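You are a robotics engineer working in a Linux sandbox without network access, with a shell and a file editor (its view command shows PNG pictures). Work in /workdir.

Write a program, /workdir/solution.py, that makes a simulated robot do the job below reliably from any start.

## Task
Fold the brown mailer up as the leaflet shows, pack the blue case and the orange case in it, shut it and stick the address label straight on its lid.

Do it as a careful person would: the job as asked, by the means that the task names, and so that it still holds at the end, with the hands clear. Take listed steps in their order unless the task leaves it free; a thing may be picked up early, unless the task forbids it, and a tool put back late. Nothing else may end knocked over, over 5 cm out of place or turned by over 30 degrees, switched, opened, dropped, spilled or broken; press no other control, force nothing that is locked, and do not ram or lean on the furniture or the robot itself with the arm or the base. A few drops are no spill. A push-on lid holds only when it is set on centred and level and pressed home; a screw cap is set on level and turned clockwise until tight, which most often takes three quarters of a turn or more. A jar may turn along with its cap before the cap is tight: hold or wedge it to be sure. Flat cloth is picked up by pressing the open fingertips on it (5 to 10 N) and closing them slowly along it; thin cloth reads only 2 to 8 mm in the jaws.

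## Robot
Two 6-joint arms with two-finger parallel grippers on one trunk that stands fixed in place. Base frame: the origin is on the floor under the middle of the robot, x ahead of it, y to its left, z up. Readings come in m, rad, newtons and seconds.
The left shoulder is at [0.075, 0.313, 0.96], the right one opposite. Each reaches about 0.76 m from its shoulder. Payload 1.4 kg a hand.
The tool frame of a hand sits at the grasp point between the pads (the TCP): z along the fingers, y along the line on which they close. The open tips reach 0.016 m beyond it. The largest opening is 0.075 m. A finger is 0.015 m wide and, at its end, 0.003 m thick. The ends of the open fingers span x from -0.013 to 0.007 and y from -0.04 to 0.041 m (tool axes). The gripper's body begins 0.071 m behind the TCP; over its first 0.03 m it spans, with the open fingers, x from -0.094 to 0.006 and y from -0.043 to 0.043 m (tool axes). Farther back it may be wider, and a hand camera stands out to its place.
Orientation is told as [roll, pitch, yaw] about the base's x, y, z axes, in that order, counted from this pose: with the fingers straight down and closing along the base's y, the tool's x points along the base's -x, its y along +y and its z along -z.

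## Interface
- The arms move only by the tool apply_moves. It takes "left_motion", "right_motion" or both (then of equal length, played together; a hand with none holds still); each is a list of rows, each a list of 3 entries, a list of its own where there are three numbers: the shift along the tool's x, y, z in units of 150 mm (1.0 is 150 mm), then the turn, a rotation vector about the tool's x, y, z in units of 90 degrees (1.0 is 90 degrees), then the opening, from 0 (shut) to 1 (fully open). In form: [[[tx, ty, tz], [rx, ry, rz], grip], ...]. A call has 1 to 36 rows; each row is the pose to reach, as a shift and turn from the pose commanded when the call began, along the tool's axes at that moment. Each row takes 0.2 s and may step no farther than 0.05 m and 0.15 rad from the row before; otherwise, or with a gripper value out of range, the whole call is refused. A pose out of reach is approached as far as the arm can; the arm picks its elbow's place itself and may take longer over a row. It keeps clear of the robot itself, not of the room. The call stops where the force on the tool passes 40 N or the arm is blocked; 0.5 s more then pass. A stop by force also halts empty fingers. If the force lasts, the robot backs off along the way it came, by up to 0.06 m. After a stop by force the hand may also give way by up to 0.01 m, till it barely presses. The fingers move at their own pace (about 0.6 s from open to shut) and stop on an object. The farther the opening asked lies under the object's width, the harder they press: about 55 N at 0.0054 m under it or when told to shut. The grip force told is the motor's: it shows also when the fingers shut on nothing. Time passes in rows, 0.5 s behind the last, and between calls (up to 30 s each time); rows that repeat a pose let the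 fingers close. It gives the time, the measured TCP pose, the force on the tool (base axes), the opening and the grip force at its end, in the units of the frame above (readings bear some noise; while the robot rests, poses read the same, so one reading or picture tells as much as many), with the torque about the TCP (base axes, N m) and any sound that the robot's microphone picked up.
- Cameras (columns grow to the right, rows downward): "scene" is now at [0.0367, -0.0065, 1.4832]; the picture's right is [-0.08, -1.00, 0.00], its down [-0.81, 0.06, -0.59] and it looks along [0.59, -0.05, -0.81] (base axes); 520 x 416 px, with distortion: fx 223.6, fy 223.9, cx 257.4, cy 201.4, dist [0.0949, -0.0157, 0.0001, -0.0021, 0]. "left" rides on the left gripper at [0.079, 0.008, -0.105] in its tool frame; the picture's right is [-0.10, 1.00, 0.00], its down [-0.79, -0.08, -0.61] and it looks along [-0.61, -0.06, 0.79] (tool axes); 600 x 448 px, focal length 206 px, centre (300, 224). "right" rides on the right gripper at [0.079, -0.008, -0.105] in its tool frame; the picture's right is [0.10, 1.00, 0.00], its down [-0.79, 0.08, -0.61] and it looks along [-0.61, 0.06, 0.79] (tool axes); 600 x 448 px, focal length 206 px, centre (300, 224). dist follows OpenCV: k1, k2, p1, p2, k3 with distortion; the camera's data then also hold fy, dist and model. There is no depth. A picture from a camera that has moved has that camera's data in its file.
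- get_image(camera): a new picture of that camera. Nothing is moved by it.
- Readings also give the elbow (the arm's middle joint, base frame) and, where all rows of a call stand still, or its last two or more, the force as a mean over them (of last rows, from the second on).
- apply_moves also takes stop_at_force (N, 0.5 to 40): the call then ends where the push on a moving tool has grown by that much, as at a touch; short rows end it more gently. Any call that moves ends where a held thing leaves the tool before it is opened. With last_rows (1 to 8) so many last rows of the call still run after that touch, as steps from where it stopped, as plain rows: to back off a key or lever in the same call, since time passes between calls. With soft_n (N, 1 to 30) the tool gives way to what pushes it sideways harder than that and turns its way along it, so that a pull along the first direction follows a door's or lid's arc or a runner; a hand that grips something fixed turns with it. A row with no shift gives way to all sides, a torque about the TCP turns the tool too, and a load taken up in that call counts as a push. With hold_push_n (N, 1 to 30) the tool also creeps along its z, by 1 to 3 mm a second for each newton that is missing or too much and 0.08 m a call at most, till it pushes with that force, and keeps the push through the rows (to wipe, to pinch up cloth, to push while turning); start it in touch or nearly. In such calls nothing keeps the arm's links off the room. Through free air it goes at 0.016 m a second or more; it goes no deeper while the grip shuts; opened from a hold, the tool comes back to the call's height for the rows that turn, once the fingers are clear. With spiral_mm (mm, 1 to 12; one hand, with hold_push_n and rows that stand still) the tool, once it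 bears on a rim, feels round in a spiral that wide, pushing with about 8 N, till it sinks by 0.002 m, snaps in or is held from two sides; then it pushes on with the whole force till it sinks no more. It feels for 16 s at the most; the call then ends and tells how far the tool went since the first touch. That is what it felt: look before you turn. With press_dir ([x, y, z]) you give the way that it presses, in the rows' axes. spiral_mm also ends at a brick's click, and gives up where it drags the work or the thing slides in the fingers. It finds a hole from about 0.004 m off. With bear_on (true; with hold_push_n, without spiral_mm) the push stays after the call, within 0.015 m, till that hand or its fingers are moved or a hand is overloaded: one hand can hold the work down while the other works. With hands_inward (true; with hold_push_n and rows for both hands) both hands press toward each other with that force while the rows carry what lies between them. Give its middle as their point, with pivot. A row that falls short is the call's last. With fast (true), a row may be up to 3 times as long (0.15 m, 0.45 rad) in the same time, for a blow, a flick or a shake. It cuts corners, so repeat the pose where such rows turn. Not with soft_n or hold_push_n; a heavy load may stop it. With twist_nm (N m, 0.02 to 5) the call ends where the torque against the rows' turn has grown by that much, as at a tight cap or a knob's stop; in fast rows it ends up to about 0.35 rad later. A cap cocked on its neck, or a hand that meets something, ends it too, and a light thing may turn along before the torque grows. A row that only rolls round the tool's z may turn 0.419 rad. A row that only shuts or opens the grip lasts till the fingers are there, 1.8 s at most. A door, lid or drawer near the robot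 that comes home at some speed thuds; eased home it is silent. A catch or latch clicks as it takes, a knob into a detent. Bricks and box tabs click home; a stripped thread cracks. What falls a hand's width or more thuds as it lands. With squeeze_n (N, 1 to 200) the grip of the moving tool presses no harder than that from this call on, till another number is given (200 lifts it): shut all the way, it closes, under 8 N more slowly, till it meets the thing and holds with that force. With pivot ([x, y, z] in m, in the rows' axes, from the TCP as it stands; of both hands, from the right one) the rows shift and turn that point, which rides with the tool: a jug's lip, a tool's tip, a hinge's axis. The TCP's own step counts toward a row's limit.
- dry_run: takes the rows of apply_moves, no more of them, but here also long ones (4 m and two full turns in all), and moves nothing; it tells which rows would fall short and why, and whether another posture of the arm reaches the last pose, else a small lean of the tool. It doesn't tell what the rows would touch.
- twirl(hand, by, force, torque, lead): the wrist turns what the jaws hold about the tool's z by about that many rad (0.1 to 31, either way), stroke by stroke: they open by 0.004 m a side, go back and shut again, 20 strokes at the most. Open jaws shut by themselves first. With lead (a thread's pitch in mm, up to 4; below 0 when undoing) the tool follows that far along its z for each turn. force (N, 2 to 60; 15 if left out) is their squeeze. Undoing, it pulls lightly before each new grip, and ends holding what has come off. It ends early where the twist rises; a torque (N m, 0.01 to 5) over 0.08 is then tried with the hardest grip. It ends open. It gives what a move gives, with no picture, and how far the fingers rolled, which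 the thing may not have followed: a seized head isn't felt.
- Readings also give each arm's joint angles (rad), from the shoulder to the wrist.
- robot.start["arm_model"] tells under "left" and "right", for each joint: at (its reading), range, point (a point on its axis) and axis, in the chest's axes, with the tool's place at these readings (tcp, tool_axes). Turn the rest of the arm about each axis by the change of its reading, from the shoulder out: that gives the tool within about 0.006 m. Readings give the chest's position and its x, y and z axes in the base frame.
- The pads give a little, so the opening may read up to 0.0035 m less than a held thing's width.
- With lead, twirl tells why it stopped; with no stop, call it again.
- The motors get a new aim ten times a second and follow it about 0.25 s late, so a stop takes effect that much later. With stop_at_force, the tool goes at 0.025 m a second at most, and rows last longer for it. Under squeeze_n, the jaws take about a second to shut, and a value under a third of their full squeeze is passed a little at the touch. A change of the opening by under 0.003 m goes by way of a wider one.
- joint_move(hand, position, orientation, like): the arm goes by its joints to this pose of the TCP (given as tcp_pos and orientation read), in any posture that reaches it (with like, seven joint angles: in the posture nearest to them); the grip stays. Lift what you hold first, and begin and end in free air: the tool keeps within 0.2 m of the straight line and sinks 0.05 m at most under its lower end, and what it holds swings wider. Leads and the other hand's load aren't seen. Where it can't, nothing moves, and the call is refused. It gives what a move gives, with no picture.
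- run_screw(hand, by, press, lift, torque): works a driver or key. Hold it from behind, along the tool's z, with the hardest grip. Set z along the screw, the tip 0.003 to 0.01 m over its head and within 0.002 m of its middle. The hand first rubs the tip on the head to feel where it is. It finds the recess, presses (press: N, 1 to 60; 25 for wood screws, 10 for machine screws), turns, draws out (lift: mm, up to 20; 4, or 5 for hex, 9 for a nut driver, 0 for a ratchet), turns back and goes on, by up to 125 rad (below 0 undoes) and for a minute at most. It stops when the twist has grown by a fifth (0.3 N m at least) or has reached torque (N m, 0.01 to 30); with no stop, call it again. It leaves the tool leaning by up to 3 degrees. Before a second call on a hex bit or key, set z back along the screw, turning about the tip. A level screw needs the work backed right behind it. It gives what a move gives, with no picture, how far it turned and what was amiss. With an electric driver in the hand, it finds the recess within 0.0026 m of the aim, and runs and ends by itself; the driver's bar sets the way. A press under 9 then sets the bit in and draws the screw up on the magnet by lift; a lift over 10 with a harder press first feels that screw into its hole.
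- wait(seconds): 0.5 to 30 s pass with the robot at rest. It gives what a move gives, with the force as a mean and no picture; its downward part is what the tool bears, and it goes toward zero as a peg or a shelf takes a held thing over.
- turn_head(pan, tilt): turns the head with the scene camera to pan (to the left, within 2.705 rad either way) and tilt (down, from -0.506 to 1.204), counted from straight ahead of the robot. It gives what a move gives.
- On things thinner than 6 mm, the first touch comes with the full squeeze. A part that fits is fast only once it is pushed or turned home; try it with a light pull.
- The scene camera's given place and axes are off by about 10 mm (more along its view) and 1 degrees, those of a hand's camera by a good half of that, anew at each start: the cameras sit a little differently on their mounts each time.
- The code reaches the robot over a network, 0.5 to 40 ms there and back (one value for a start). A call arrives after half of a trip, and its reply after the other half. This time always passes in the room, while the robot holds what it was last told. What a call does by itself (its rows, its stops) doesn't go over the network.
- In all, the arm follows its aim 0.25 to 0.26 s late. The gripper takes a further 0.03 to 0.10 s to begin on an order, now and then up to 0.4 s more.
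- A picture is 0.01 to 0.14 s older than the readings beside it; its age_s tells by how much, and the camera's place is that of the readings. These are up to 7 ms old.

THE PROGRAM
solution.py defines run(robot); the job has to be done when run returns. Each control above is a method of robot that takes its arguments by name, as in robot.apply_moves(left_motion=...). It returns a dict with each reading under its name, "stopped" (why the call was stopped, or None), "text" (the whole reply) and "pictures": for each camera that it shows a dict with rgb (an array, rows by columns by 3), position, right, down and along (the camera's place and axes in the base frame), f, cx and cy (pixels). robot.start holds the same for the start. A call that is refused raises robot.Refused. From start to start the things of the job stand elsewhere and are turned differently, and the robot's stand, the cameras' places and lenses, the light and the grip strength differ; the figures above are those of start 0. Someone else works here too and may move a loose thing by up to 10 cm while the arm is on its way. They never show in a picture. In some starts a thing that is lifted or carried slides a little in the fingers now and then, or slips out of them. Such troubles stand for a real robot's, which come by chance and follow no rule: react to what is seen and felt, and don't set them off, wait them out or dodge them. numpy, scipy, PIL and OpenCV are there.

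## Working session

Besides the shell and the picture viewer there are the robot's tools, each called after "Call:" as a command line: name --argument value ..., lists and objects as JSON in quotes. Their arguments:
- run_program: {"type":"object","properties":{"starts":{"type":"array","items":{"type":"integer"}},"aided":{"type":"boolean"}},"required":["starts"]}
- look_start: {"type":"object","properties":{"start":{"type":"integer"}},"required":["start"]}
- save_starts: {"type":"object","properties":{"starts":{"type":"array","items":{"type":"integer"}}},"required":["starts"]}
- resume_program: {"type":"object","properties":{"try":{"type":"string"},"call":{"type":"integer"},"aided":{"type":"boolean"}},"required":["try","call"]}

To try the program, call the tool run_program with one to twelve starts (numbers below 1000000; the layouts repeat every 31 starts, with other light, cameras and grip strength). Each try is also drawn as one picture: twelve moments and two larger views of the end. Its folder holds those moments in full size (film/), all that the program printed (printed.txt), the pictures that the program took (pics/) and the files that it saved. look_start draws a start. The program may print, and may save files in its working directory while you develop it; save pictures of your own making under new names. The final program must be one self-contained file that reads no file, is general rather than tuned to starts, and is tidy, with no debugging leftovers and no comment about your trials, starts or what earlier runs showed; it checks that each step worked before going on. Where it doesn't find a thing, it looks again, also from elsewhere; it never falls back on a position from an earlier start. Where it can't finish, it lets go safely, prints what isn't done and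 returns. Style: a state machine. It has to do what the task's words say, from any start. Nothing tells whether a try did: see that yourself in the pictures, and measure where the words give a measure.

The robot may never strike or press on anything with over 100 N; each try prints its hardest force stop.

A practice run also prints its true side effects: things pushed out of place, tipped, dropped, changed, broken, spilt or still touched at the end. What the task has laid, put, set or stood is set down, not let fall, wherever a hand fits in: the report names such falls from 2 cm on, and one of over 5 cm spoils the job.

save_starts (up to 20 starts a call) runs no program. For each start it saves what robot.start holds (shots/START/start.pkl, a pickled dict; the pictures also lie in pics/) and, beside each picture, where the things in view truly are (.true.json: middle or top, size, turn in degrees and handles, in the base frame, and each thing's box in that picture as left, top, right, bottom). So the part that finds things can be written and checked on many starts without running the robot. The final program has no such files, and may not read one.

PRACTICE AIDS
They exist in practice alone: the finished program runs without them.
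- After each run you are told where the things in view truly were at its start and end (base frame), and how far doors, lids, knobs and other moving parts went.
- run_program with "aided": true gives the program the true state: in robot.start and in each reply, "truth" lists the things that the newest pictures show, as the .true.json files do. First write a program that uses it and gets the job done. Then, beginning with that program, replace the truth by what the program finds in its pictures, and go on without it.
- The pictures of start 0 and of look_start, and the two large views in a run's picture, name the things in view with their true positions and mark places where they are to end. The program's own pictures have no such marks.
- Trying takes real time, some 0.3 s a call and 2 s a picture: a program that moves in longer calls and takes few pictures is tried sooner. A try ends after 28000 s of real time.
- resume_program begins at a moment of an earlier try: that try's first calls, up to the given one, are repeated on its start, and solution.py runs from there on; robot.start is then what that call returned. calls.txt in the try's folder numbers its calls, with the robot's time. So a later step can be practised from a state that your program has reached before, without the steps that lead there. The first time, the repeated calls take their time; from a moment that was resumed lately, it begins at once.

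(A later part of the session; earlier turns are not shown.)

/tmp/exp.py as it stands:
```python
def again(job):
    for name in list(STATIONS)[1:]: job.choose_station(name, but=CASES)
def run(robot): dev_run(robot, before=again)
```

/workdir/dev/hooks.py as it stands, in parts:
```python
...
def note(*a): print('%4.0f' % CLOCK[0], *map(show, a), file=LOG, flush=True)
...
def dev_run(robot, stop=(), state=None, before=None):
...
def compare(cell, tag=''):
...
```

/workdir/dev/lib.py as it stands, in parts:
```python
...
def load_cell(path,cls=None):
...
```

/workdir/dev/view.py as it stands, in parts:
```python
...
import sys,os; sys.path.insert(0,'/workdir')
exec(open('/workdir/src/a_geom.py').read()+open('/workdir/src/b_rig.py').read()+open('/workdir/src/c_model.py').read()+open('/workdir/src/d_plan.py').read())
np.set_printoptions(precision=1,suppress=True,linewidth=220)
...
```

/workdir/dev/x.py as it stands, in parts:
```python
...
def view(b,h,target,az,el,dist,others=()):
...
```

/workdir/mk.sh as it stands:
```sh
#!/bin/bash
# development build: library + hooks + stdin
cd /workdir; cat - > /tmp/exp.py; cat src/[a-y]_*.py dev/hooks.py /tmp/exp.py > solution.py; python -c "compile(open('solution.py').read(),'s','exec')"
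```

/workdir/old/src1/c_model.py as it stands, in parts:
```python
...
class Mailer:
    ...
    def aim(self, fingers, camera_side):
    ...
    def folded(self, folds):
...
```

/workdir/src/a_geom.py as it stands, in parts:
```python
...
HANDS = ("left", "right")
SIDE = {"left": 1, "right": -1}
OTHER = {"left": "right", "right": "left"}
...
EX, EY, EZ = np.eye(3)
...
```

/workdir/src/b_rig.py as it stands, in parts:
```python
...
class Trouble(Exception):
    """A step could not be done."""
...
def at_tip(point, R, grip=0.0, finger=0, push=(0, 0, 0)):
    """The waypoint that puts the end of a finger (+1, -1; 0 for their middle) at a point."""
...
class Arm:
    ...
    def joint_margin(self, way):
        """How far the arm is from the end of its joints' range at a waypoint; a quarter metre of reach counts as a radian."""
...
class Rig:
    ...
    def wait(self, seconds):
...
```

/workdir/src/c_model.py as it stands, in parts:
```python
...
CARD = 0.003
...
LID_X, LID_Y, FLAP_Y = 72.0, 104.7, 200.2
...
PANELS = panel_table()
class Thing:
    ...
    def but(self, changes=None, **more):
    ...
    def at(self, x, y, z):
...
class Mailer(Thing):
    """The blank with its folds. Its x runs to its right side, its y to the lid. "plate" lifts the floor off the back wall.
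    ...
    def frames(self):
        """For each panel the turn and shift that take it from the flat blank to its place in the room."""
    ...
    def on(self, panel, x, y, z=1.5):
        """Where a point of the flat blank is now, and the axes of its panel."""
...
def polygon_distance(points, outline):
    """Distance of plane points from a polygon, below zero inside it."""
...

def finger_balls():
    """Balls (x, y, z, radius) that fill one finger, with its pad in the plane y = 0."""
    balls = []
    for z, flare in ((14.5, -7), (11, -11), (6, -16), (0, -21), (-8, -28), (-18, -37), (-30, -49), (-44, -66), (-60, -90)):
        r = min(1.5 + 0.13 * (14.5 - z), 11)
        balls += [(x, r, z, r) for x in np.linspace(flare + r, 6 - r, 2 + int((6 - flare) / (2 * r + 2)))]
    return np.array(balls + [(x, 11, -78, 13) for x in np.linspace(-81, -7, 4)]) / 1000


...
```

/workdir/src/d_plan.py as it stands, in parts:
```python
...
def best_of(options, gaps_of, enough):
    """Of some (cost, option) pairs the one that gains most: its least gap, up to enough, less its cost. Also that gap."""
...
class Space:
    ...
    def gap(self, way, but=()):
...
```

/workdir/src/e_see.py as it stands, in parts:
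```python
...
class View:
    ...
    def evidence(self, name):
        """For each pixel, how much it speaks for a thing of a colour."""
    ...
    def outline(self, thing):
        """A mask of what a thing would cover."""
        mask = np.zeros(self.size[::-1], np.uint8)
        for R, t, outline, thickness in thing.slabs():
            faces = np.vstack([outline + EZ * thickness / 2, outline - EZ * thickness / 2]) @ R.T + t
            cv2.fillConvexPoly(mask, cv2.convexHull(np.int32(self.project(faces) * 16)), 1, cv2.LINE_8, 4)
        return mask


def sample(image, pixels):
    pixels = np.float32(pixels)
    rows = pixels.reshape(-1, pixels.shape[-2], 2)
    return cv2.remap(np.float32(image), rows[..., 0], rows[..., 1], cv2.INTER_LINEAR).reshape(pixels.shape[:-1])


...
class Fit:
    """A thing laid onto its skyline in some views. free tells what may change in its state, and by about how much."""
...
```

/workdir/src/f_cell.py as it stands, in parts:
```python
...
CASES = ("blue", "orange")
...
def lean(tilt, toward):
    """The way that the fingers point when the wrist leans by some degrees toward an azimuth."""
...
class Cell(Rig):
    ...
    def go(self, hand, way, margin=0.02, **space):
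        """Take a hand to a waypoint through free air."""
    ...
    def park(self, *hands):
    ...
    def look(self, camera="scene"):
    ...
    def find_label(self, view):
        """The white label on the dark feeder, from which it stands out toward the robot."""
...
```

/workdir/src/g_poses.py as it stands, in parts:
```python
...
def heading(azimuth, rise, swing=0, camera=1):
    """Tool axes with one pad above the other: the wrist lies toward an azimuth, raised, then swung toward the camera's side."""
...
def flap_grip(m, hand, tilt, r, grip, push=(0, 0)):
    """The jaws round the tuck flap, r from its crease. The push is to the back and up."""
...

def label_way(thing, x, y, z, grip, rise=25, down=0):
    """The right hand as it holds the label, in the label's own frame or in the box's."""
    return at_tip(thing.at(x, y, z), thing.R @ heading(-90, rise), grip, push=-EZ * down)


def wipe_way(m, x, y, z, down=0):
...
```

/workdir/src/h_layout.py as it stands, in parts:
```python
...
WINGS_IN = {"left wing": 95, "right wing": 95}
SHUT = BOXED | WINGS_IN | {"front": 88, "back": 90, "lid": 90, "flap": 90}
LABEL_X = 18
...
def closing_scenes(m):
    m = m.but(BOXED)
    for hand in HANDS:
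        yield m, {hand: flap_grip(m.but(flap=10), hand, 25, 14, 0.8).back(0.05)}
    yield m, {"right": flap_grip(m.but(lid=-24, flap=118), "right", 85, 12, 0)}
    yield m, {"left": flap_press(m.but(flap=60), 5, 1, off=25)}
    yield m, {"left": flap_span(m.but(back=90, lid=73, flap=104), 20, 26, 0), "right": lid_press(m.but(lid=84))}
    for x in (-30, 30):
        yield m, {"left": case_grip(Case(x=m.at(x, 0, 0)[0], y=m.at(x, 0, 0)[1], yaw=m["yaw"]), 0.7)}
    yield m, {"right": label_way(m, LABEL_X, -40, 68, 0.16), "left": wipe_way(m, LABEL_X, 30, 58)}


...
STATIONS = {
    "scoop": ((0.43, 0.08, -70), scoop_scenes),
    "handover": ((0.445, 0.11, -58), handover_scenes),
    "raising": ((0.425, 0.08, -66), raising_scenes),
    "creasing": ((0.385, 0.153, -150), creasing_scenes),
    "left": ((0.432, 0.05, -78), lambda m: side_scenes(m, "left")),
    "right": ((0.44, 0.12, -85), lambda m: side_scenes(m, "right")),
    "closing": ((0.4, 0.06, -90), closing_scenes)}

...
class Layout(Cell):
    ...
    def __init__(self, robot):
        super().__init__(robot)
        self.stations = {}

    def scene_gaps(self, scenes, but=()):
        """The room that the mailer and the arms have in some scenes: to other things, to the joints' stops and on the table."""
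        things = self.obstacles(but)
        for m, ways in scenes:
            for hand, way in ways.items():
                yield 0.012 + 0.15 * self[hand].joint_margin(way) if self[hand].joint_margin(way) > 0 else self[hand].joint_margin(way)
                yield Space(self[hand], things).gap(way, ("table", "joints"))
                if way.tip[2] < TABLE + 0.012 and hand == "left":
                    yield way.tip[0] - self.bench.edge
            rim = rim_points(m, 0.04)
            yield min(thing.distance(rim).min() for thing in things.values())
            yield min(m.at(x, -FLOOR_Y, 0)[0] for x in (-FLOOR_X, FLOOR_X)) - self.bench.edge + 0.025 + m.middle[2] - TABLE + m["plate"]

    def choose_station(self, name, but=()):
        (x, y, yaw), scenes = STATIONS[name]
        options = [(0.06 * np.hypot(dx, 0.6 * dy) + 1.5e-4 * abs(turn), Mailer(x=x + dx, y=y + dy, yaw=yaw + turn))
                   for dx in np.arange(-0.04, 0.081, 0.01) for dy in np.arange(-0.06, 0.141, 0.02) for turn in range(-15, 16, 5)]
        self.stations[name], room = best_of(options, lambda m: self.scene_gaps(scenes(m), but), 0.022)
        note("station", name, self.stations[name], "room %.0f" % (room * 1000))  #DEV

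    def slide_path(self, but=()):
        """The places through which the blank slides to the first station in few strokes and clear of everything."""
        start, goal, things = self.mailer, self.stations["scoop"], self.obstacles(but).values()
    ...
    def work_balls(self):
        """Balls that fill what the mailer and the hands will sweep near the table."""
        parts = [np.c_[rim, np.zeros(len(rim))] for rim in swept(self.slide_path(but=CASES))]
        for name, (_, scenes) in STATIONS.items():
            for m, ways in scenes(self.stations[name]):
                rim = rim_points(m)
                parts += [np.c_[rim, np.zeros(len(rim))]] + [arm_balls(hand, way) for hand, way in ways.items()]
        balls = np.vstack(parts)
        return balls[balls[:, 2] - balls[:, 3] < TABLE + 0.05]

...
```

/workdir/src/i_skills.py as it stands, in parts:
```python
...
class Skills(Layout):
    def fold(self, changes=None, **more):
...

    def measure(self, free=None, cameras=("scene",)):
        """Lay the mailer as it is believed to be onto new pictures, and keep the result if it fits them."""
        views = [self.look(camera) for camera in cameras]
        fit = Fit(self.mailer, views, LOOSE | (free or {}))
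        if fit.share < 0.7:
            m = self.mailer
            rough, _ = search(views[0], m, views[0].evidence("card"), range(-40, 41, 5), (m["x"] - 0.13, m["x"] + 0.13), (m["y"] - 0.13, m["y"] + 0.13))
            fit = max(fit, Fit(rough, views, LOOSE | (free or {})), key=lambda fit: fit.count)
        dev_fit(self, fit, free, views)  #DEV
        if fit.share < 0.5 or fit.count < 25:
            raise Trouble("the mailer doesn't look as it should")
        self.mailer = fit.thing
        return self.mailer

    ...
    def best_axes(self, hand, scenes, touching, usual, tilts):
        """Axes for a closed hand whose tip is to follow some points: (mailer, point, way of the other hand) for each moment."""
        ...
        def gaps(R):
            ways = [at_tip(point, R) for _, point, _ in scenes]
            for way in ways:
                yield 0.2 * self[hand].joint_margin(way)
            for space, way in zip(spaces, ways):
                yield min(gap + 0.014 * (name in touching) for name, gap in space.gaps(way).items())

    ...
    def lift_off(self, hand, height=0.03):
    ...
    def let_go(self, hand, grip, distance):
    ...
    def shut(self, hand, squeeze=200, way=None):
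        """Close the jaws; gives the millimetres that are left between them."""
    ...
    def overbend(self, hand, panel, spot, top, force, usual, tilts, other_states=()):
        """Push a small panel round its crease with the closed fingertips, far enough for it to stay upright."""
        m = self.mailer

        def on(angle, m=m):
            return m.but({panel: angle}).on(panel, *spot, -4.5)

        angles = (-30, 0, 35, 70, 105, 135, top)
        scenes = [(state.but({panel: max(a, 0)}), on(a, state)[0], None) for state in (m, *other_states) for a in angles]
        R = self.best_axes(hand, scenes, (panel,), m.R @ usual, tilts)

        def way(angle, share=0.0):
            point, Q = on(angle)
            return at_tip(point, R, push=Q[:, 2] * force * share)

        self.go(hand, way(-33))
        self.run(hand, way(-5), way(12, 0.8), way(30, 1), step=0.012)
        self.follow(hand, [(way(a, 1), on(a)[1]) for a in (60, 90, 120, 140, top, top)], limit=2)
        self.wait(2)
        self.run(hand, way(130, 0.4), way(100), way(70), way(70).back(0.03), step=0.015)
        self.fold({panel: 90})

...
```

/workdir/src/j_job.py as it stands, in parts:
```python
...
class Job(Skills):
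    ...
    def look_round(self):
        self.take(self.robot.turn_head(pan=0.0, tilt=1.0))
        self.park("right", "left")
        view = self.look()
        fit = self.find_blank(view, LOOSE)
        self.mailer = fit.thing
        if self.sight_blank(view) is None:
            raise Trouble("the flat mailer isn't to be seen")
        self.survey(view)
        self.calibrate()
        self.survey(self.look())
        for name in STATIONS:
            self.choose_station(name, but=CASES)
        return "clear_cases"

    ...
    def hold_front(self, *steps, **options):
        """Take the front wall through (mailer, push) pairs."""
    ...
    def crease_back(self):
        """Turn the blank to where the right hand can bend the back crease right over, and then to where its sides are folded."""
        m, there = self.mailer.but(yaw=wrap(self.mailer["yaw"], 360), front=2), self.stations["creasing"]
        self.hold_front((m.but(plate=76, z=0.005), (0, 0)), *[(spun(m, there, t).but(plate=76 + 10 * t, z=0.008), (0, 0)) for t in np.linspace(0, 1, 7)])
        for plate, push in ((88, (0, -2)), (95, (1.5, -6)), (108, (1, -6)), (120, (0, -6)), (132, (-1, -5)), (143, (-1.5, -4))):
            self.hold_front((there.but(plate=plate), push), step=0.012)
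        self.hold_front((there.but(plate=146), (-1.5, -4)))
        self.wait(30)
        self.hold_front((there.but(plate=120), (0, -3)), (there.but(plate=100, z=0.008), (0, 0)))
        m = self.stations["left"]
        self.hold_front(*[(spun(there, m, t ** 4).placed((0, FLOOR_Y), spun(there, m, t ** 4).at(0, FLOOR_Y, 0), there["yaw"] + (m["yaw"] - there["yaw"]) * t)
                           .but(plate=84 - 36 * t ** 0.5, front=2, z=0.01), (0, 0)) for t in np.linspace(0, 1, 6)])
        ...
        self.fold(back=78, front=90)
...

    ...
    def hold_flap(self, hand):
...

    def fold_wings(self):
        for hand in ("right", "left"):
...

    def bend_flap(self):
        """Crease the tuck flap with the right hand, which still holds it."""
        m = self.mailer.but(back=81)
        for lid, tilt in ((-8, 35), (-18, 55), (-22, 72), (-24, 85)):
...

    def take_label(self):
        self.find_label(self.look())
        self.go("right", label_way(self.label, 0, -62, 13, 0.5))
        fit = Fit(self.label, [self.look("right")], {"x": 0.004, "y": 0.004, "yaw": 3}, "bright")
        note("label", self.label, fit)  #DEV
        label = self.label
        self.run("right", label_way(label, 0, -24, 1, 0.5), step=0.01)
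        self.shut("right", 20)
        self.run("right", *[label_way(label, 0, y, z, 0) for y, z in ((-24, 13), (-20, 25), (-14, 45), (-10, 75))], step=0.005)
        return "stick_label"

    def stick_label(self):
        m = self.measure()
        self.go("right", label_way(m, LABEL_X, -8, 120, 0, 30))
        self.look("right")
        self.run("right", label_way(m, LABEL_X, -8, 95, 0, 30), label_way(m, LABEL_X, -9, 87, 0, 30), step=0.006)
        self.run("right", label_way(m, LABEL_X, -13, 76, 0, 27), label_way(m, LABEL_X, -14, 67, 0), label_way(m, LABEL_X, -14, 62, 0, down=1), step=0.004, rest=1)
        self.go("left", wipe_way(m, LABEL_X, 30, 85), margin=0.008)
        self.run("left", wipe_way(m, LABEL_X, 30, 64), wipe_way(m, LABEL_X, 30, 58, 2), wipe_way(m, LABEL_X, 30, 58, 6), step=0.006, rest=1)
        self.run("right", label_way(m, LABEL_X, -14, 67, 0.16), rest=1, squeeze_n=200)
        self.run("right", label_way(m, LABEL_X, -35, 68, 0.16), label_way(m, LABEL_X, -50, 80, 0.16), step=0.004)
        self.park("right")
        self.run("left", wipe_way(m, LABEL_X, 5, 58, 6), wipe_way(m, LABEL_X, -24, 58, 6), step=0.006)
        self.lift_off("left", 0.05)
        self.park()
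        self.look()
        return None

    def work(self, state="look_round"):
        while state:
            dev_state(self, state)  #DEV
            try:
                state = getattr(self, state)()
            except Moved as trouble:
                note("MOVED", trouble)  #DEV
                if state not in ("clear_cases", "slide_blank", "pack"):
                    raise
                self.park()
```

```bash
cd /workdir; cp -r src src_bak_1710; python - <<'E'
import re
def sub(f, a, b, n=1):
    s=open(f).read(); assert s.count(a)>=1, (f,a); open(f,'w').write(s.replace(a,b) if n==0 else s.replace(a,b,n))
# 1. axes that don't pierce the pushed panel
sub('src/c_model.py','''def finger_balls():''','''def clearing(way, mailer, panel):
    """How far beside a panel the fingers pass through its plane; below zero if they pierce it."""
    R, t = mailer.frames[panel]
    tip, back = (way.tip - t) @ R, -way.R[:, 2] @ R
    length = (CARD / 2 - tip[2]) / (back[2] + 1e-9)
    return polygon_distance((tip + back * length)[None], PANELS[panel][3])[0] if 0 < length < 0.08 else 1.0


def finger_balls():''')
sub('src/i_skills.py','''            for way in ways:
                yield 0.2 * self[hand].joint_margin(way)
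''','''            for way, (m, _, _) in zip(ways, scenes):
                yield min(0.2 * self[hand].joint_margin(way), clearing(way, m, touching[0]) + 0.008)
''')
sub('src/i_skills.py','''        R = self.best_axes(hand, scenes, (panel,), m.R @ usual, tilts)''','''        R = self.best_axes(hand, scenes, (panel, "lid") if "wing" in panel else (panel,), m.R @ usual, tilts)''')
# 2. guesses
sub('src/i_skills.py','''    def measure(self, free=None, cameras=("scene",)):
        """Lay the mailer as it is believed to be onto new pictures, and keep the result if it fits them."""
        views = [self.look(camera) for camera in cameras]
''','''    def measure(self, free=None, cameras=("scene",), guesses=None):
        """Lay the mailer as it is believed to be onto new pictures, and keep the result if it fits them.
        guesses gives, for folds that are in doubt, the angles to try."""
        views = [self.look(camera) for camera in cameras]
        for panel, angles in (guesses or {}).items():
            self.mailer = max((self.mailer.but({panel: a}) for a in angles), key=lambda m: sum(view.filling(m) for view in views))
''')
sub('src/e_see.py','''def sample(image, pixels):''','''    def filling(self, thing, colour="card"):
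        """By how many pixels a colour outweighs others in a thing's outline."""
        return np.sum(self.outline(thing) * self.evidence(colour) * self.open)


def sample(image, pixels):''')
sub('src/e_see.py','''        return mask


    def filling''','''        return mask

    def filling''')
# 3.
sub('src/j_job.py','''        self.hold_front((there.but(plate=146), (-1.5, -4)))
        self.wait(30)''','''        self.hold_front((there.but(plate=151), (-1.5, -4)))
        self.wait(20)''')
# 4. label holds
sub('src/g_poses.py','''def label_way(thing, x, y, z, grip, rise=25, down=0):
    """The right hand as it holds the label, in the label's own frame or in the box's."""
    return at_tip(thing.at(x, y, z), thing.R @ heading(-90, rise), grip, push=-EZ * down)''','''def label_way(thing, hold, point, grip, rise=25, down=0):
    """The right hand as it holds the label (swing, camera's side), at a point in the label's own frame or in the box's."""
    swing, camera = hold
    return at_tip(thing.at(*point), thing.R @ heading(-90, rise, swing * camera, camera), grip, push=-EZ * down)''')
sub('src/h_layout.py','''    yield m, {"right": label_way(m, LABEL_X, -40, 68, 0.16), "left": wipe_way(m, LABEL_X, 30, 58)}
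''','''    yield m, {"left": wipe_way(m, LABEL_X, 30, 58)}


def labelling_scenes(m, hold):
    for point, rise in (((LABEL_X, -50, 75), 25), ((LABEL_X, -14, 62), 25), ((LABEL_X, -8, 120), 30)):
        yield m, {"right": label_way(m, hold, point, 0.16, rise)}
''')
sub('src/h_layout.py','''"closing": ((0.4, 0.06, -90), closing_scenes)}''','''"closing": ((0.41, 0.06, -78), closing_scenes)}''')
sub('src/h_layout.py','''        self.stations = {}
''','''        self.stations = {}
        self.label_hold = self.label_rise = None

    def scenes(self, name, m):
        yield from STATIONS[name][1](m)
        if name == "closing":
            yield from labelling_scenes(m.but(SHUT), self.label_hold)

    def choose_label_hold(self, boxes):
        """A way to pinch the label that has room at the feeder, and also over a box in one of some places."""
        space = self.space("right", but=("mailer", "other arm", "feeder", *CASES))
        options = [(1e-4 * abs(swing) + 1e-4 * abs(rise - 25) + 0.001 * (camera < 0), ((swing, camera), rise))
                   for swing in (-20, 0, 20, 40) for camera in (1, -1) for rise in (15, 25, 35, 45)]

        def gaps(option):
            hold, rise = option
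            for point in ((0, -62, 13), (0, -24, 1), (0, -10, 75)):
                way = label_way(self.label, hold, point, 0.5, rise)
                yield min(space.gap(way, ["joints"]), 0.1 * self["right"].joint_margin(way))
            yield 0.1 * max(min(self["right"].joint_margin(ways["right"]) for _, ways in labelling_scenes(m, hold)) for m in boxes)

        (self.label_hold, self.label_rise), room = best_of(options, gaps, 0.02)
        note("label hold", self.label_hold, self.label_rise, "room %.0f" % (room * 1000))  #DEV
''')
sub('src/h_layout.py','''        (x, y, yaw), scenes = STATIONS[name]
''','''        x, y, yaw = STATIONS[name][0]
''')
sub('src/h_layout.py','''self.scene_gaps(scenes(m), but)''','''self.scene_gaps(self.scenes(name, m), but)''')
sub('src/h_layout.py','''        for name, (_, scenes) in STATIONS.items():
            for m, ways in scenes(self.stations[name]):''','''        for name, station in self.stations.items():
            for m, ways in self.scenes(name, station):''')
sub('src/j_job.py','''        for name in STATIONS:
            self.choose''','''        x, y, yaw = STATIONS["closing"][0]
        self.choose_label_hold([Mailer(x=x, y=y, yaw=yaw + turn) for turn in (-10, 0, 10)])
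        for name in STATIONS:
            self.choose''')
s=open('src/j_job.py').read()
a=s.index('    def take_label(self):'); b=s.index('    def work(self')
s=s[:a]+'''    def take_label(self):
        self.find_label(self.look())
        self.choose_label_hold([self.mailer])

        def way(y, z, grip):
            return label_way(self.label, self.label_hold, (0, y, z), grip, self.label_rise)

        self.go("right", way(-62, 13, 0.5))
        fit = Fit(self.label, [self.look("right")], {"x": 0.004, "y": 0.004, "yaw": 3}, "bright")
        note("label", self.label, fit); compare(self)  #DEV
        self.run("right", way(-24, 1, 0.5), step=0.01)
        self.shut("right", 20)
        self.run("right", *[way(y, z, 0) for y, z in ((-24, 13), (-20, 25), (-14, 45), (-10, 75))], step=0.005)
        self.look(); self.look("right")  #DEV
        return "stick_label"

    def stick_label(self):
        m = self.measure()

        def way(y, z, rise=25, grip=0.0, down=0):
            return label_way(m, self.label_hold, (LABEL_X, y, z), grip, rise, down)

        self.go("right", way(-8, 120, 30))
        self.look(); self.look("right")  #DEV
        self.run("right", way(-8, 95, 30), way(-9, 87, 30), step=0.006)
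        self.run("right", way(-13, 76, 27), way(-14, 67), way(-14, 62, down=1), step=0.004, rest=1)
        self.go("left", wipe_way(m, LABEL_X, 30, 85), margin=0.008)
        self.run("left", wipe_way(m, LABEL_X, 30, 64), wipe_way(m, LABEL_X, 30, 58, 2), wipe_way(m, LABEL_X, 30, 58, 6), step=0.006, rest=1)
        self.run("right", way(-14, 67, grip=0.16), rest=1, squeeze_n=200)
        self.run("right", way(-35, 68, grip=0.16), way(-50, 80, grip=0.16), step=0.004)
        self.park("right")
        self.run("left", wipe_way(m, LABEL_X, 5, 58, 6), wipe_way(m, LABEL_X, -24, 58, 6), step=0.006)
        self.lift_off("left", 0.05)
        self.park()
        self.look()
        return None

'''+s[b:]
a=s.index('    def fold_wings(self):'); b=s.index('    def bend_flap(self')
s=s[:a]+'''    def measure_lid(self):
        """See the box with its lid standing open, and how far its wings are folded."""
        wings = {hand + " wing": (0, 30, 60, 95) for hand in HANDS}
        return self.measure({"back": 3, "lid": 4, "flap": 8} | dict.fromkeys(wings, 10), guesses=wings)

    def fold_wings(self):
        """Fold each wing of the lid in, while the other hand steadies the lid by its tuck flap."""
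        for hand in ("right", "left") * 3:
            s, wing = -SIDE[hand], hand + " wing"
            if self.measure_lid()[wing] < 70:
                self.hold_flap(OTHER[hand])
                self.measure({"back": 3, "lid": 5, "flap": 8})
                self.overbend(hand, wing, (s * (LID_X + 32), 160), 172, 2.2, aim(lean(60, 90 - 100 * s), -s * EX), (30, 45, 60, 75))
                self.park(hand)
                self.let_go(OTHER[hand], 0.8, 0.07)
                self.fold(lid=0, flap=8, back=83)
                self.park()
            elif self.mailer[OTHER[hand] + " wing"] >= 70:
                self.fold(WINGS_IN)
                return "bend_flap"
        raise Trouble("the lid's wings don't stay folded")

'''+s[b:]
s=s.replace('''        """Crease the tuck flap with the right hand, which still holds it."""
''','''        """Crease the tuck flap with the right hand."""
        self.hold_flap("right")
''')
open('src/j_job.py','w').write(s)
E
cat > dev/t10.py <<'E'
exec(open('/workdir/dev/lib.py').read())
c=load_cell('/workdir/runs/094_start13/at_fold_wings.pkl')
m=c.mailer
for yaw in (-90,-78,-65):
  for hand in HANDS:
    s=-SIDE[hand]; mm=m.but(yaw=yaw,x=.41,y=.06,lid=-1,flap=28,back=83); c.mailer=mm
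    o=c[OTHER[hand]]; w=flap_grip(mm,OTHER[hand],20,12,0)
    panel=hand+' wing'; spot=(s*(LID_X+32),160)
    scenes=[(mm.but({panel:max(a,0)}),mm.but({panel:a}).on(panel,*spot,-4.5)[0],w) for a in (-30,0,35,70,105,135,172)]
    R=c.best_axes(hand,scenes,(panel,'lid'),mm.R@aim(lean(60,90-100*s),-s*EX),(30,45,60,75))
    Q=mm.R.T@R; print(yaw,hand,'tilt %.0f az %.0f cam %.0f'%(np.degrees(np.arccos(-Q[2,2])),np.degrees(np.arctan2(-Q[1,2],-Q[0,2])),np.degrees(np.arctan2(Q[1,0],Q[0,0]))))
E
python dev/t10.py
```

```text
   0 axes left left wing room 10 off 19
-90 left tilt 60 az -170 cam 10
   0 axes right right wing room 10 off 17
-90 right tilt 60 az -10 cam -134
   0 axes left left wing room 11 off 17
-78 left tilt 60 az 178 cam -2
   0 axes right right wing room 10 off 17
-78 right tilt 60 az -2 cam 178
   0 axes left left wing room 9 off 20
-65 left tilt 60 az -175 cam -51
   0 axes right right wing room 10 off 22
-65 right tilt 60 az -15 cam 165
```

```bash
cd /workdir; ./mk.sh <<'E'
def run(robot): dev_run(robot)
E
sed -n 1,60p dev/fake.py | head -80
```

```text
# kinematic smoke test: no physics, no perception.  usage: fake.py RUNDIR/at_STATE.pkl | shot number
import sys; sys.path.insert(0,'/workdir/dev')
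from lib import *
os.makedirs('/tmp/fake',exist_ok=True); os.chdir('/tmp/fake')
class Fake:
    class Refused(Exception): pass
    def __init__(s): s.start=pickle.load(open('/workdir/shots/13/start.pkl','rb')); s.r=dict(s.start,text='',stopped=None); s.t=0
    def apply_moves(s,**k):
        s.r=dict(s.r)
        for h in HANDS:
            if h+'_motion' in k:
                rows=k[h+'_motion']; assert len(rows)<=36; t,r,g=rows[-1]; p,R=job[h].told
                s.r[h+'_tcp_pos']=p+R@t*0.15; s.r[h+'_orientation']=Rotation.from_matrix(R@rot(np.array(r)*np.pi/2)@DOWN).as_euler('xyz')
                names=[f.name for f in traceback.extract_stack()]
                if g>0: s.r[h+'_finger_gap']=g*.075
                elif 'squeeze_n' in k: s.r[h+'_finger_gap']=.044 if 'take_case' in names else .009 if {'roll_side','take_side','swap_hands'}&set(names) else .0023
                elif job[h].goal.grip>0: s.r[h+'_finger_gap']=0.
                if 'roll_side' in names: job.clicks+=1
        s.t+=0.2*len(rows)+0.5; s.r['time']=s.t; return s.r
    def turn_head(s,**k): return s.r
    def wait(s,seconds): s.t+=seconds; return s.r
f=Fake(); job=Job(f); job.__dict__.update(thaw(pickle.load(open(sys.argv[1],'rb'))))
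for h in HANDS:
    f.r[h+'_tcp_pos']=job[h].read[0]; f.r[h+'_orientation']=Rotation.from_matrix(job[h].read[1]@DOWN).as_euler('xyz'); f.r[h+'_finger_gap']=job[h].gap
Job.look=lambda s,camera='scene':None; Job.measure=lambda s,*a,**k:s.mailer; Job.spot_case=lambda s,n:None; Job.check_case=lambda s,n,c:c; Job.find_case=lambda s,*a:None
Job.find_label=lambda s,v:None
def mg(s,*a): pass
Job.measure_grasp=mg
_Fit=Fit; import lib
class Fit(_Fit):
    def __init__(s,t,*a): s.thing=t; s.count=99; s.share=1; s.spread={}
lib.Fit=Fit
def dev_moved(rig,paths,ok):
    names=[f.name for f in traceback.extract_stack() if f.name not in ('run','run_both','move','dev_moved','work','<module>')]
    for h,path in paths.items():
        sp=rig.space(h,but=('mailer',)); G=[sp.gaps(w) for w in path]; n,g=min(((n,g) for x in G for n,g in x.items() if n!='table'),key=lambda a:a[1])
        if g<0.003: note('   tight',names[-1],h,n,'%.0f'%(g*1000))
def dev_state(cell,state): note('STATE',state,'cpu %.0f'%time.process_time()) if V else None
V=len(sys.argv)>3
if not V:
    _note=note
    def note(*a):
        if a[0].strip() in('tight','FAIL','DONE','station','parking','pull','slide path') or (a[0]=='axes' and int(a[3].split()[1])<5): _note(*a)
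lib.dev_moved=dev_moved; lib.dev_state=dev_state; lib.note=note; lib.dev_reply=lambda *a:None
if not job.__dict__.get('stations'):
    for name in STATIONS: job.choose_station(name,but=CASES)
try: job.work(sys.argv[2]); note('DONE','cpu %.0f'%time.process_time())
except Exception as e: note('FAIL',repr(e),[(f.name,f.lineno) for f in traceback.extract_tb(e.__traceback__)][2:])
```

Call:
run_program --starts '[0,1,2,3,4,5,6,7,8,9,10,11]' --aided true

```text
start 0: the program ran to its end; ended at 727 s after 406 calls; force stops 0; side effects: pp label is still touched; picture: runs/095_start0/film.png
truly, at the start (base frame, m): brown mailer middle [0.465, 0.047, 0.741], turned -126.0 degrees; blue case middle [0.493, 0.319, 0.748], turned 154.0 degrees; brown mailer inside top [0.468, 0.044, 0.743], turned -126.0 degrees; orange case middle [0.668, 0.281, 0.748], turned -102.0 degrees; address label middle [0.542, -0.262, 0.815], turned -116.0 degrees; brown mailer right front ear middle [0.344, 0.009, 0.741], turned to -0.0 degrees (shut 90.0, open 0.0); brown mailer right inner wall middle [0.364, -0.093, 0.741], turned to -0.0 degrees (shut 90.0, open 0.0); brown mailer right wall top middle [0.382, -0.068, 0.741], turned to -0.0 degrees (shut 90.0, open 0.0); brown mailer right outer wall middle [0.4, -0.043, 0.741], turned to -0.0 degrees (shut 90.0, open 0.0); brown mailer front wall middle [0.403, 0.092, 0.741], turned to 0.0 degrees (shut 90.0, open 0.0); brown mailer right back ear middle [0.467, -0.08, 0.741], turned to 0.0 degrees (shut 90.0, open 0.0); yellow lead middle [0.413, 0.512, 0.743]; brown mailer back wall middle [0.527, 0.001, 0.741], turned to -0.0 degrees (shut 90.0, open 0.0); yellow plug middle [0.39, 0.638, 0.747], turned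 5.0 degrees; brown mailer right lid wing middle [0.535, -0.117, 0.741], turned to 0.0 degrees (shut 90.0, open 0.0); brown mailer left front ear middle [0.463, 0.173, 0.741], turned to -0.0 degrees (shut 90.0, open 0.0)
truly, at the end (base frame, m): brown mailer middle [0.395, 0.24, 0.741], turned -90.0 degrees; blue case middle [0.401, 0.204, 0.751], turned 95.0 degrees; brown mailer inside top [0.399, 0.24, 0.743], turned -90.0 degrees; orange case middle [0.398, 0.27, 0.751], turned -89.0 degrees; address label middle [0.29, -0.384, 0.967], turned -180.0 degrees; brown mailer left lid wing middle [0.413, 0.311, 0.838], turned to 93.9 degrees (shut 90.0, open 0.0); brown mailer tuck flap middle [0.396, 0.24, 0.888], turned to 77.9 degrees (shut 90.0, open 0.0); brown mailer left wall top middle [0.395, 0.321, 0.797], turned to 81.2 degrees (shut 90.0, open 0.0); brown mailer left front ear middle [0.363, 0.32, 0.77], turned to 89.7 degrees (shut 90.0, open 0.0); brown mailer left outer wall middle [0.395, 0.324, 0.769], turned to 89.5 degrees (shut 90.0, open 0.0); brown mailer left inner wall middle [0.395, 0.317, 0.771], turned to 97.9 degrees (shut 90.0, open 0.0); brown mailer lid middle [0.432, 0.24, 0.843], turned to 12.9 degrees (shut 90.0, open 0.0); brown mailer left back ear middle [0.423, 0.32, 0.767], turned to 89.4 degrees (shut 90.0, open 0.0); yellow lead middle [0.413, 0.512, 0.743]; brown mailer front wall middle [0.342, 0.24, 0.768], turned to 81.7 degrees (shut 90.0, open 0.0); brown mailer right lid wing middle [0.412, 0.167, 0.838], turned to 86.5 degrees (shut 90.0, open 0.0)
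truly, parts that move: brown mailer right front ear turns from 90 (shut) to 0 (open) degrees: -0 at the start, -0 to 156.9 on the way, 89.7 at the end; brown mailer right inner wall turns from 90 (shut) to 0 (open) degrees: -0 at the start, -0 to 112.4 on the way, 99.6 at the end; brown mailer right wall top turns from 90 (shut) to 0 (open) degrees: -0 at the start, -0.1 to 86.2 on the way, 79.6 at the end; brown mailer right outer wall turns from 90 (shut) to 0 (open) degrees: -0 at the start, -1.7 to 91.2 on the way, 89.6 at the end; brown mailer front wall turns from 90 (shut) to 0 (open) degrees: 0 at the start, -2.7 to 91.3 on the way, 81.7 at the end; brown mailer right back ear turns from 90 (shut) to 0 (open) degrees: 0 at the start, -4.6 to 157 on the way, 89.4 at the end; brown mailer back wall turns from 90 (shut) to 0 (open) degrees: -0 at the start, -0 to 139.7 on the way, 91.3 at the end; brown mailer right lid wing turns from 90 (shut) to 0 (open) degrees: 0 at the start, 0 to 153.7 on the way, 86.5 at the end

start 1: the program ran to its end; ended at 219 s after 116 calls; force stops 0; side effects: pin mailer front is still touched; picture: runs/095_start1/film.png
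truly, at the start (base frame, m): brown mailer middle [0.378, 0.051, 0.741], turned -121.0 degrees; blue case middle [0.606, 0.287, 0.748], turned -146.0 degrees; brown mailer inside top [0.381, 0.049, 0.743], turned -121.0 degrees; orange case middle [0.436, 0.377, 0.748], turned -43.0 degrees; address label middle [0.479, -0.222, 0.815], turned -105.0 degrees; brown mailer right wall top middle [0.304, -0.07, 0.741], turned to -0.0 degrees (shut 90.0, open 0.0); brown mailer right inner wall middle [0.288, -0.096, 0.741], turned to -0.0 degrees (shut 90.0, open 0.0); brown mailer right outer wall middle [0.32, -0.044, 0.741], turned to -0.0 degrees (shut 90.0, open 0.0); brown mailer right front ear middle [0.261, 0.004, 0.741], turned to -0.0 degrees (shut 90.0, open 0.0); brown mailer left front ear middle [0.367, 0.177, 0.741], turned to -0.0 degrees (shut 90.0, open 0.0); brown mailer right back ear middle [0.39, -0.075, 0.741], turned to 0.0 degrees (shut 90.0, open 0.0); brown mailer front wall middle [0.313, 0.091, 0.741], turned to 0.0 degrees (shut 90.0, open 0.0); brown mailer left wall top middle [0.452, 0.172, 0.741], turned to -0.0 degrees (shut 90.0, open 0.0); brown mailer left outer wall middle [0.436, 0.146, 0.741], turned to -0.0 degrees (shut 90.0, open 0.0); brown mailer left inner wall middle [0.468, 0.197, 0.741], turned to -0.0 degrees (shut 90.0, open 0.0); brown mailer back wall middle [0.444, 0.011, 0.741], turned to -0.0 degrees (shut 90.0, open 0.0)
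truly, at the end (base frame, m): brown mailer middle [0.451, 0.109, 0.817], turned -55.0 degrees; blue case middle [0.603, 0.347, 0.748], turned -90.0 degrees; brown mailer inside top [0.455, 0.111, 0.816], turned -55.0 degrees; orange case middle [0.452, 0.391, 0.748], turned -89.0 degrees; address label middle [0.479, -0.222, 0.815], turned -105.0 degrees; brown mailer left inner wall middle [0.355, 0.25, 0.83], turned to -0.6 degrees (shut 90.0, open 0.0); brown mailer right front ear middle [0.455, -0.015, 0.844], turned to 0.2 degrees (shut 90.0, open 0.0); brown mailer front wall middle [0.395, 0.067, 0.848], turned to 3.7 degrees (shut 90.0, open 0.0); brown mailer left wall top middle [0.372, 0.225, 0.827], turned to -0.9 degrees (shut 90.0, open 0.0); brown mailer left outer wall middle [0.388, 0.2, 0.823], turned to 6.3 degrees (shut 90.0, open 0.0); brown mailer right outer wall middle [0.516, 0.018, 0.813], turned to 0.4 degrees (shut 90.0, open 0.0); brown mailer left front ear middle [0.337, 0.15, 0.851], turned to 0.0 degrees (shut 90.0, open 0.0); brown mailer right wall top middle [0.534, -0.007, 0.812], turned to 1.0 degrees (shut 90.0, open 0.0); brown mailer left back ear middle [0.449, 0.233, 0.792], turned to 0.1 degrees (shut 90.0, open 0.0); brown mailer right inner wall middle [0.551, -0.031, 0.812], turned to 0.7 degrees (shut 90.0, open 0.0); brown mailer right back ear middle [0.567, 0.067, 0.786], turned to 0.3 degrees (shut 90.0, open 0.0)
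truly, parts that move: brown mailer right wall top turns from 90 (shut) to 0 (open) degrees: -0 at the start, -0 to 1 on the way, 1 at the end; brown mailer right inner wall turns from 90 (shut) to 0 (open) degrees: -0 at the start, -0 to 0.7 on the way, 0.7 at the end; brown mailer right outer wall turns from 90 (shut) to 0 (open) degrees: -0 at the start, -0 to 0.7 on the way, 0.4 at the end; brown mailer right front ear turns from 90 (shut) to 0 (open) degrees: -0 at the start, -0 to 0.2 on the way, 0.2 at the end; brown mailer left front ear turns from 90 (shut) to 0 (open) degrees: -0 at the start, -0 to -0 on the way, 0 at the end; brown mailer right back ear turns from 90 (shut) to 0 (open) degrees: 0 at the start, 0 to 0.3 on the way, 0.3 at the end; brown mailer front wall turns from 90 (shut) to 0 (open) degrees: 0 at the start, 0 to 3.8 on the way, 3.7 at the end; brown mailer left wall top turns from 90 (shut) to 0 (open) degrees: -0 at the start, -4.8 to 11.4 on the way, -0.9 at the end

start 2: the program ran to its end; ended at 301 s after 147 calls; force stops 0; side effects: pin mailer front is still touched; picture: runs/095_start2/film.png
truly, at the start (base frame, m): brown mailer middle [0.382, 0.059, 0.741], turned -106.0 degrees; blue case middle [0.427, 0.284, 0.748], turned 76.0 degrees; brown mailer inside top [0.385, 0.058, 0.743], turned -106.0 degrees; orange case middle [0.24, 0.156, 0.748], turned -120.0 degrees; address label middle [0.509, -0.315, 0.815], turned -77.0 degrees; brown mailer right inner wall middle [0.334, -0.106, 0.741], turned to -0.0 degrees (shut 90.0, open 0.0); brown mailer right wall top middle [0.342, -0.077, 0.741], turned to -0.0 degrees (shut 90.0, open 0.0); brown mailer left front ear middle [0.337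, 0.178, 0.741], turned to -0.0 degrees (shut 90.0, open 0.0); brown mailer right outer wall middle [0.351, -0.047, 0.741], turned to -0.0 degrees (shut 90.0, open 0.0); brown mailer right front ear middle [0.281, -0.017, 0.741], turned to -0.0 degrees (shut 90.0, open 0.0); brown mailer left wall top middle [0.421, 0.195, 0.741], turned to -0.0 degrees (shut 90.0, open 0.0); brown mailer left inner wall middle [0.43, 0.224, 0.741], turned to -0.0 degrees (shut 90.0, open 0.0); brown mailer left outer wall middle [0.413, 0.166, 0.741], turned to -0.0 degrees (shut 90.0, open 0.0); brown mailer right back ear middle [0.426, -0.059, 0.741], turned to 0.0 degrees (shut 90.0, open 0.0); brown mailer front wall middle [0.308, 0.081, 0.741], turned to 0.0 degrees (shut 90.0, open 0.0); brown mailer left back ear middle [0.482, 0.135, 0.741], turned to 0.0 degrees (shut 90.0, open 0.0)
truly, at the end (base frame, m): brown mailer middle [0.517, -0.006, 0.741], turned -62.0 degrees; blue case middle [0.582, 0.328, 0.748], turned 91.0 degrees; brown mailer inside top [0.521, -0.004, 0.743], turned -62.0 degrees; orange case middle [0.24, 0.156, 0.748], turned -120.0 degrees; address label middle [0.509, -0.315, 0.815], turned -77.0 degrees; brown mailer front wall middle [0.473, -0.029, 0.769], turned to 90.5 degrees (shut 90.0, open 0.0); brown mailer right front ear middle [0.521, -0.118, 0.768], turned to -0.3 degrees (shut 90.0, open 0.0); brown mailer right outer wall middle [0.569, -0.104, 0.742], turned to 0.7 degrees (shut 90.0, open 0.0); brown mailer right wall top middle [0.583, -0.131, 0.742], turned to 0.3 degrees (shut 90.0, open 0.0); brown mailer right back ear middle [0.628, -0.061, 0.754], turned to 1.3 degrees (shut 90.0, open 0.0); brown mailer back wall middle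 [0.582, 0.029, 0.754], turned to 27.2 degrees (shut 90.0, open 0.0); brown mailer right inner wall middle [0.597, -0.157, 0.743], turned to 0.2 degrees (shut 90.0, open 0.0); brown mailer left front ear middle [0.421, 0.057, 0.768], turned to -16.7 degrees (shut 90.0, open 0.0); brown mailer left outer wall middle [0.466, 0.091, 0.75], turned to 17.8 degrees (shut 90.0, open 0.0); brown mailer right lid wing middle [0.685, -0.021, 0.789], turned to 1.3 degrees (shut 90.0, open 0.0); brown mailer lid middle [0.642, 0.06, 0.789], turned to 0.2 degrees (shut 90.0, open 0.0)
truly, parts that move: brown mailer right inner wall turns from 90 (shut) to 0 (open) degrees: -0 at the start, -0 to 0.2 on the way, 0.2 at the end; brown mailer right wall top turns from 90 (shut) to 0 (open) degrees: -0 at the start, -0.1 to 0.4 on the way, 0.3 at the end; brown mailer left front ear turns from 90 (shut) to 0 (open) degrees: -0 at the start, -21.1 to 0.1 on the way, -16.7 at the end; brown mailer right outer wall turns from 90 (shut) to 0 (open) degrees: -0 at the start, -0 to 1.1 on the way, 0.7 at the end; brown mailer right front ear turns from 90 (shut) to 0 (open) degrees: -0 at the start, -0.3 to -0 on the way, -0.3 at the end; brown mailer left wall top turns from 90 (shut) to 0 (open) degrees: -0 at the start, -12.2 to 12 on the way, 1.2 at the end; brown mailer left inner wall turns from 90 (shut) to 0 (open) degrees: -0 at the start, -33.4 to 10.8 on the way, -13.8 at the end; brown mailer left outer wall turns from 90 (shut) to 0 (open) degrees: -0 at the start, -0.1 to 48 on the way, 17.8 at the end

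start 3: the program ran to its end; ended at 213 s after 101 calls; force stops 0; side effects: pin mailer is still touched; pin mailer left inner is still touched; picture: runs/095_start3/film.png
truly, at the start (base frame, m): brown mailer middle [0.417, -0.071, 0.741], turned -56.0 degrees; blue case middle [0.37, 0.2, 0.748], turned -42.0 degrees; brown mailer inside top [0.421, -0.068, 0.743], turned -56.0 degrees; orange case middle [0.567, 0.16, 0.748], turned 106.0 degrees; address label middle [0.553, -0.394, 0.815], turned -61.0 degrees; brown mailer left inner wall middle [0.322, 0.072, 0.741], turned to -0.0 degrees (shut 90.0, open 0.0); brown mailer left wall top middle [0.338, 0.047, 0.741], turned to -0.0 degrees (shut 90.0, open 0.0); brown mailer left outer wall middle [0.356, 0.022, 0.741], turned to -0.0 degrees (shut 90.0, open 0.0); brown mailer left back ear middle [0.424, 0.056, 0.741], turned to 0.0 degrees (shut 90.0, open 0.0); brown mailer left front ear middle [0.298, -0.028, 0.741], turned to -0.0 degrees (shut 90.0, open 0.0); brown mailer front wall middle [0.354, -0.113, 0.741], turned to 0.0 degrees (shut 90.0, open 0.0); brown mailer left lid wing middle [0.493, 0.091, 0.741], turned to 0.0 degrees (shut 90.0, open 0.0); brown mailer right front ear middle [0.411, -0.197, 0.741], turned to -0.0 degrees (shut 90.0, open 0.0); brown mailer back wall middle [0.481, -0.028, 0.741], turned to -0.0 degrees (shut 90.0, open 0.0); brown mailer right outer wall middle [0.479, -0.163, 0.741], turned to -0.0 degrees (shut 90.0, open 0.0); brown mailer lid middle [0.544, 0.014, 0.741], turned to -0.0 degrees (shut 90.0, open 0.0)
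truly, at the end (base frame, m): brown mailer middle [0.45, 0.008, 0.741], turned -55.0 degrees; blue case middle [0.465, 0.395, 0.752], turned -121.0 degrees; brown mailer inside top [0.454, 0.01, 0.743], turned -55.0 degrees; orange case middle [0.651, 0.32, 0.748], turned 90.0 degrees; brown mailer left inner wall middle [0.355, 0.146, 0.761], turned to 10.7 degrees (shut 90.0, open 0.0); brown mailer left wall top middle [0.37, 0.124, 0.748], turned to 10.6 degrees (shut 90.0, open 0.0); brown mailer right outer wall middle [0.513, -0.084, 0.742], turned to 0.2 degrees (shut 90.0, open 0.0); brown mailer front wall middle [0.387, -0.036, 0.742], turned to 0.2 degrees (shut 90.0, open 0.0); brown mailer right front ear middle [0.446, -0.118, 0.742], turned to 0.1 degrees (shut 90.0, open 0.0); brown mailer left outer wall middle [0.387, 0.099, 0.744], turned to 5.8 degrees (shut 90.0, open 0.0); brown mailer right wall top middle [0.531, -0.109, 0.742], turned to -0.1 degrees (shut 90.0, open 0.0); brown mailer right back ear middle [0.57, -0.033, 0.742], turned to 0.1 degrees (shut 90.0, open 0.0); brown mailer back wall middle [0.514, 0.052, 0.742], turned to 0.0 degrees (shut 90.0, open 0.0); brown mailer left front ear middle [0.331, 0.048, 0.742], turned to 0.0 degrees (shut 90.0, open 0.0); brown mailer right inner wall middle [0.548, -0.134, 0.742], turned to 0.1 degrees (shut 90.0, open 0.0); brown mailer left back ear middle [0.455, 0.134, 0.742], turned to 0.1 degrees (shut 90.0, open 0.0)
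truly, parts that move: brown mailer left inner wall turns from 90 (shut) to 0 (open) degrees: -0 at the start, -0.1 to 11 on the way, 10.7 at the end; brown mailer left wall top turns from 90 (shut) to 0 (open) degrees: -0 at the start, -0.3 to 12.1 on the way, 10.6 at the end; brown mailer left outer wall turns from 90 (shut) to 0 (open) degrees: -0 at the start, -0 to 22.7 on the way, 5.8 at the end; brown mailer left back ear turns from 90 (shut) to 0 (open) degrees: 0 at the start, 0 to 0.1 on the way, 0.1 at the end; brown mailer left front ear turns from 90 (shut) to 0 (open) degrees: -0 at the start, -0 to -0 on the way, 0 at the end; brown mailer front wall turns from 90 (shut) to 0 (open) degrees: 0 at the start, 0 to 0.2 on the way, 0.2 at the end; brown mailer left lid wing turns from 90 (shut) to 0 (open) degrees: 0 at the start, 0 to 0.1 on the way, 0 at the end; brown mailer right front ear turns from 90 (shut) to 0 (open) degrees: -0 at the start, -0 to 0.1 on the way, 0.1 at the end

start 4: the program ran to its end; ended at 123 s after 60 calls; force stops 0; side effects: none; picture: runs/095_start4/film.png
truly, at the start (base frame, m): brown mailer middle [0.353, 0.104, 0.741], turned -111.0 degrees; blue case middle [0.313, 0.351, 0.748], turned -69.0 degrees; brown mailer inside top [0.356, 0.102, 0.743], turned -111.0 degrees; orange case middle [0.542, 0.278, 0.748], turned -74.0 degrees; address label middle [0.406, -0.263, 0.815], turned -56.0 degrees; brown mailer right inner wall middle [0.291, -0.057, 0.741], turned to -0.0 degrees (shut 90.0, open 0.0); brown mailer right wall top middle [0.302, -0.029, 0.741], turned to -0.0 degrees (shut 90.0, open 0.0); brown mailer right outer wall middle [0.313, 0.0, 0.741], turned to -0.0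 degrees (shut 90.0, open 0.0); brown mailer right front ear middle [0.246, 0.036, 0.741], turned to -0.0 degrees (shut 90.0, open 0.0); brown mailer left inner wall middle [0.414, 0.264, 0.741], turned to -0.0 degrees (shut 90.0, open 0.0); brown mailer left wall top middle [0.403, 0.236, 0.741], turned to -0.0 degrees (shut 90.0, open 0.0); brown mailer right back ear middle [0.387, -0.018, 0.741], turned to 0.0 degrees (shut 90.0, open 0.0); brown mailer left front ear middle [0.318, 0.225, 0.741], turned to -0.0 degrees (shut 90.0, open 0.0); brown mailer left outer wall middle [0.392, 0.207, 0.741], turned to -0.0 degrees (shut 90.0, open 0.0); brown mailer front wall middle [0.281, 0.131, 0.741], turned to 0.0 degrees (shut 90.0, open 0.0); brown mailer back wall middle [0.425, 0.076, 0.741], turned to -0.0 degrees (shut 90.0, open 0.0)
truly, at the end (base frame, m): brown mailer middle [0.353, 0.104, 0.741], turned -111.0 degrees; blue case middle [0.313, 0.351, 0.748], turned -69.0 degrees; brown mailer inside top [0.356, 0.102, 0.743], turned -111.0 degrees; orange case middle [0.542, 0.278, 0.748], turned -74.0 degrees; address label middle [0.406, -0.263, 0.815], turned -56.0 degrees; brown mailer left front ear middle [0.318, 0.225, 0.741], turned to -0.0 degrees (shut 90.0, open 0.0); brown mailer left inner wall middle [0.414, 0.264, 0.741], turned to -0.0 degrees (shut 90.0, open 0.0); brown mailer left wall top middle [0.403, 0.236, 0.741], turned to -0.0 degrees (shut 90.0, open 0.0); brown mailer left outer wall middle [0.392, 0.207, 0.741], turned to -0.0 degrees (shut 90.0, open 0.0); yellow lead middle [0.313, 0.562, 0.743]; brown mailer front wall middle [0.281, 0.131, 0.741], turned to 0.0 degrees (shut 90.0, open 0.0); green lead middle [0.397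, 0.562, 0.743]; brown mailer left back ear middle [0.459, 0.171, 0.741], turned to 0.0 degrees (shut 90.0, open 0.0); brown mailer back wall middle [0.425, 0.076, 0.741], turned to -0.0 degrees (shut 90.0, open 0.0); brown mailer left lid wing middle [0.528, 0.134, 0.741], turned to 0.0 degrees (shut 90.0, open 0.0); brown mailer right front ear middle [0.246, 0.036, 0.741], turned to -0.0 degrees (shut 90.0, open 0.0)
truly, parts that move: brown mailer right inner wall turns from 90 (shut) to 0 (open) degrees: -0 at the start, -0 to -0 on the way, -0 at the end; brown mailer right wall top turns from 90 (shut) to 0 (open) degrees: -0 at the start, -0 to -0 on the way, -0 at the end; brown mailer right outer wall turns from 90 (shut) to 0 (open) degrees: -0 at the start, -0 to -0 on the way, -0 at the end; brown mailer right front ear turns from 90 (shut) to 0 (open) degrees: -0 at the start, -0 to -0 on the way, -0 at the end; brown mailer left inner wall turns from 90 (shut) to 0 (open) degrees: -0 at the start, -0 to -0 on the way, -0 at the end; brown mailer left wall top turns from 90 (shut) to 0 (open) degrees: -0 at the start, -0 to -0 on the way, -0 at the end; brown mailer right back ear turns from 90 (shut) to 0 (open) degrees: 0 at the start, 0 to 0 on the way, 0 at the end; brown mailer left front ear turns from 90 (shut) to 0 (open) degrees: -0 at the start, -0 to -0 on the way, -0 at the end

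start 5: the program ran to its end; ended at 251 s after 128 calls; force stops 0; side effects: pin mailer is still touched; pin mailer left inner is still touched; picture: runs/095_start5/film.png
truly, at the start (base frame, m): brown mailer middle [0.488, -0.024, 0.741], turned 100.0 degrees; blue case middle [0.442, 0.272, 0.748], turned -165.0 degrees; brown mailer inside top [0.484, -0.025, 0.743], turned 100.0 degrees; orange case middle [0.355, 0.271, 0.748], turned 4.0 degrees; address label middle [0.5, -0.318, 0.815], turned -70.0 degrees; brown mailer right lid wing middle [0.322, 0.04, 0.741], turned to 0.0 degrees (shut 90.0, open 0.0); brown mailer tuck flap middle [0.268, -0.063, 0.741], turned to -0.0 degrees (shut 90.0, open 0.0); brown mailer right back ear middle [0.396, 0.063, 0.741], turned to 0.0 degrees (shut 90.0, open 0.0); brown mailer lid middle [0.338, -0.051, 0.741], turned to -0.0 degrees (shut 90.0, open 0.0); brown mailer right inner wall middle [0.458, 0.145, 0.741], turned to -0.0 degrees (shut 90.0, open 0.0); brown mailer left lid wing middle [0.354, -0.141, 0.741], turned to 0.0 degrees (shut 90.0, open 0.0); brown mailer right wall top middle [0.463, 0.116, 0.741], turned to -0.0 degrees (shut 90.0, open 0.0); brown mailer right outer wall middle [0.469, 0.085, 0.741], turned to -0.0 degrees (shut 90.0, open 0.0); brown mailer back wall middle [0.412, -0.038, 0.741], turned to -0.0 degrees (shut 90.0, open 0.0); brown mailer left back ear middle [0.432, -0.137, 0.741], turned to 0.0 degrees (shut 90.0, open 0.0); brown mailer right front ear middle [0.545, 0.089, 0.741], turned to -0.0 degrees (shut 90.0, open 0.0)
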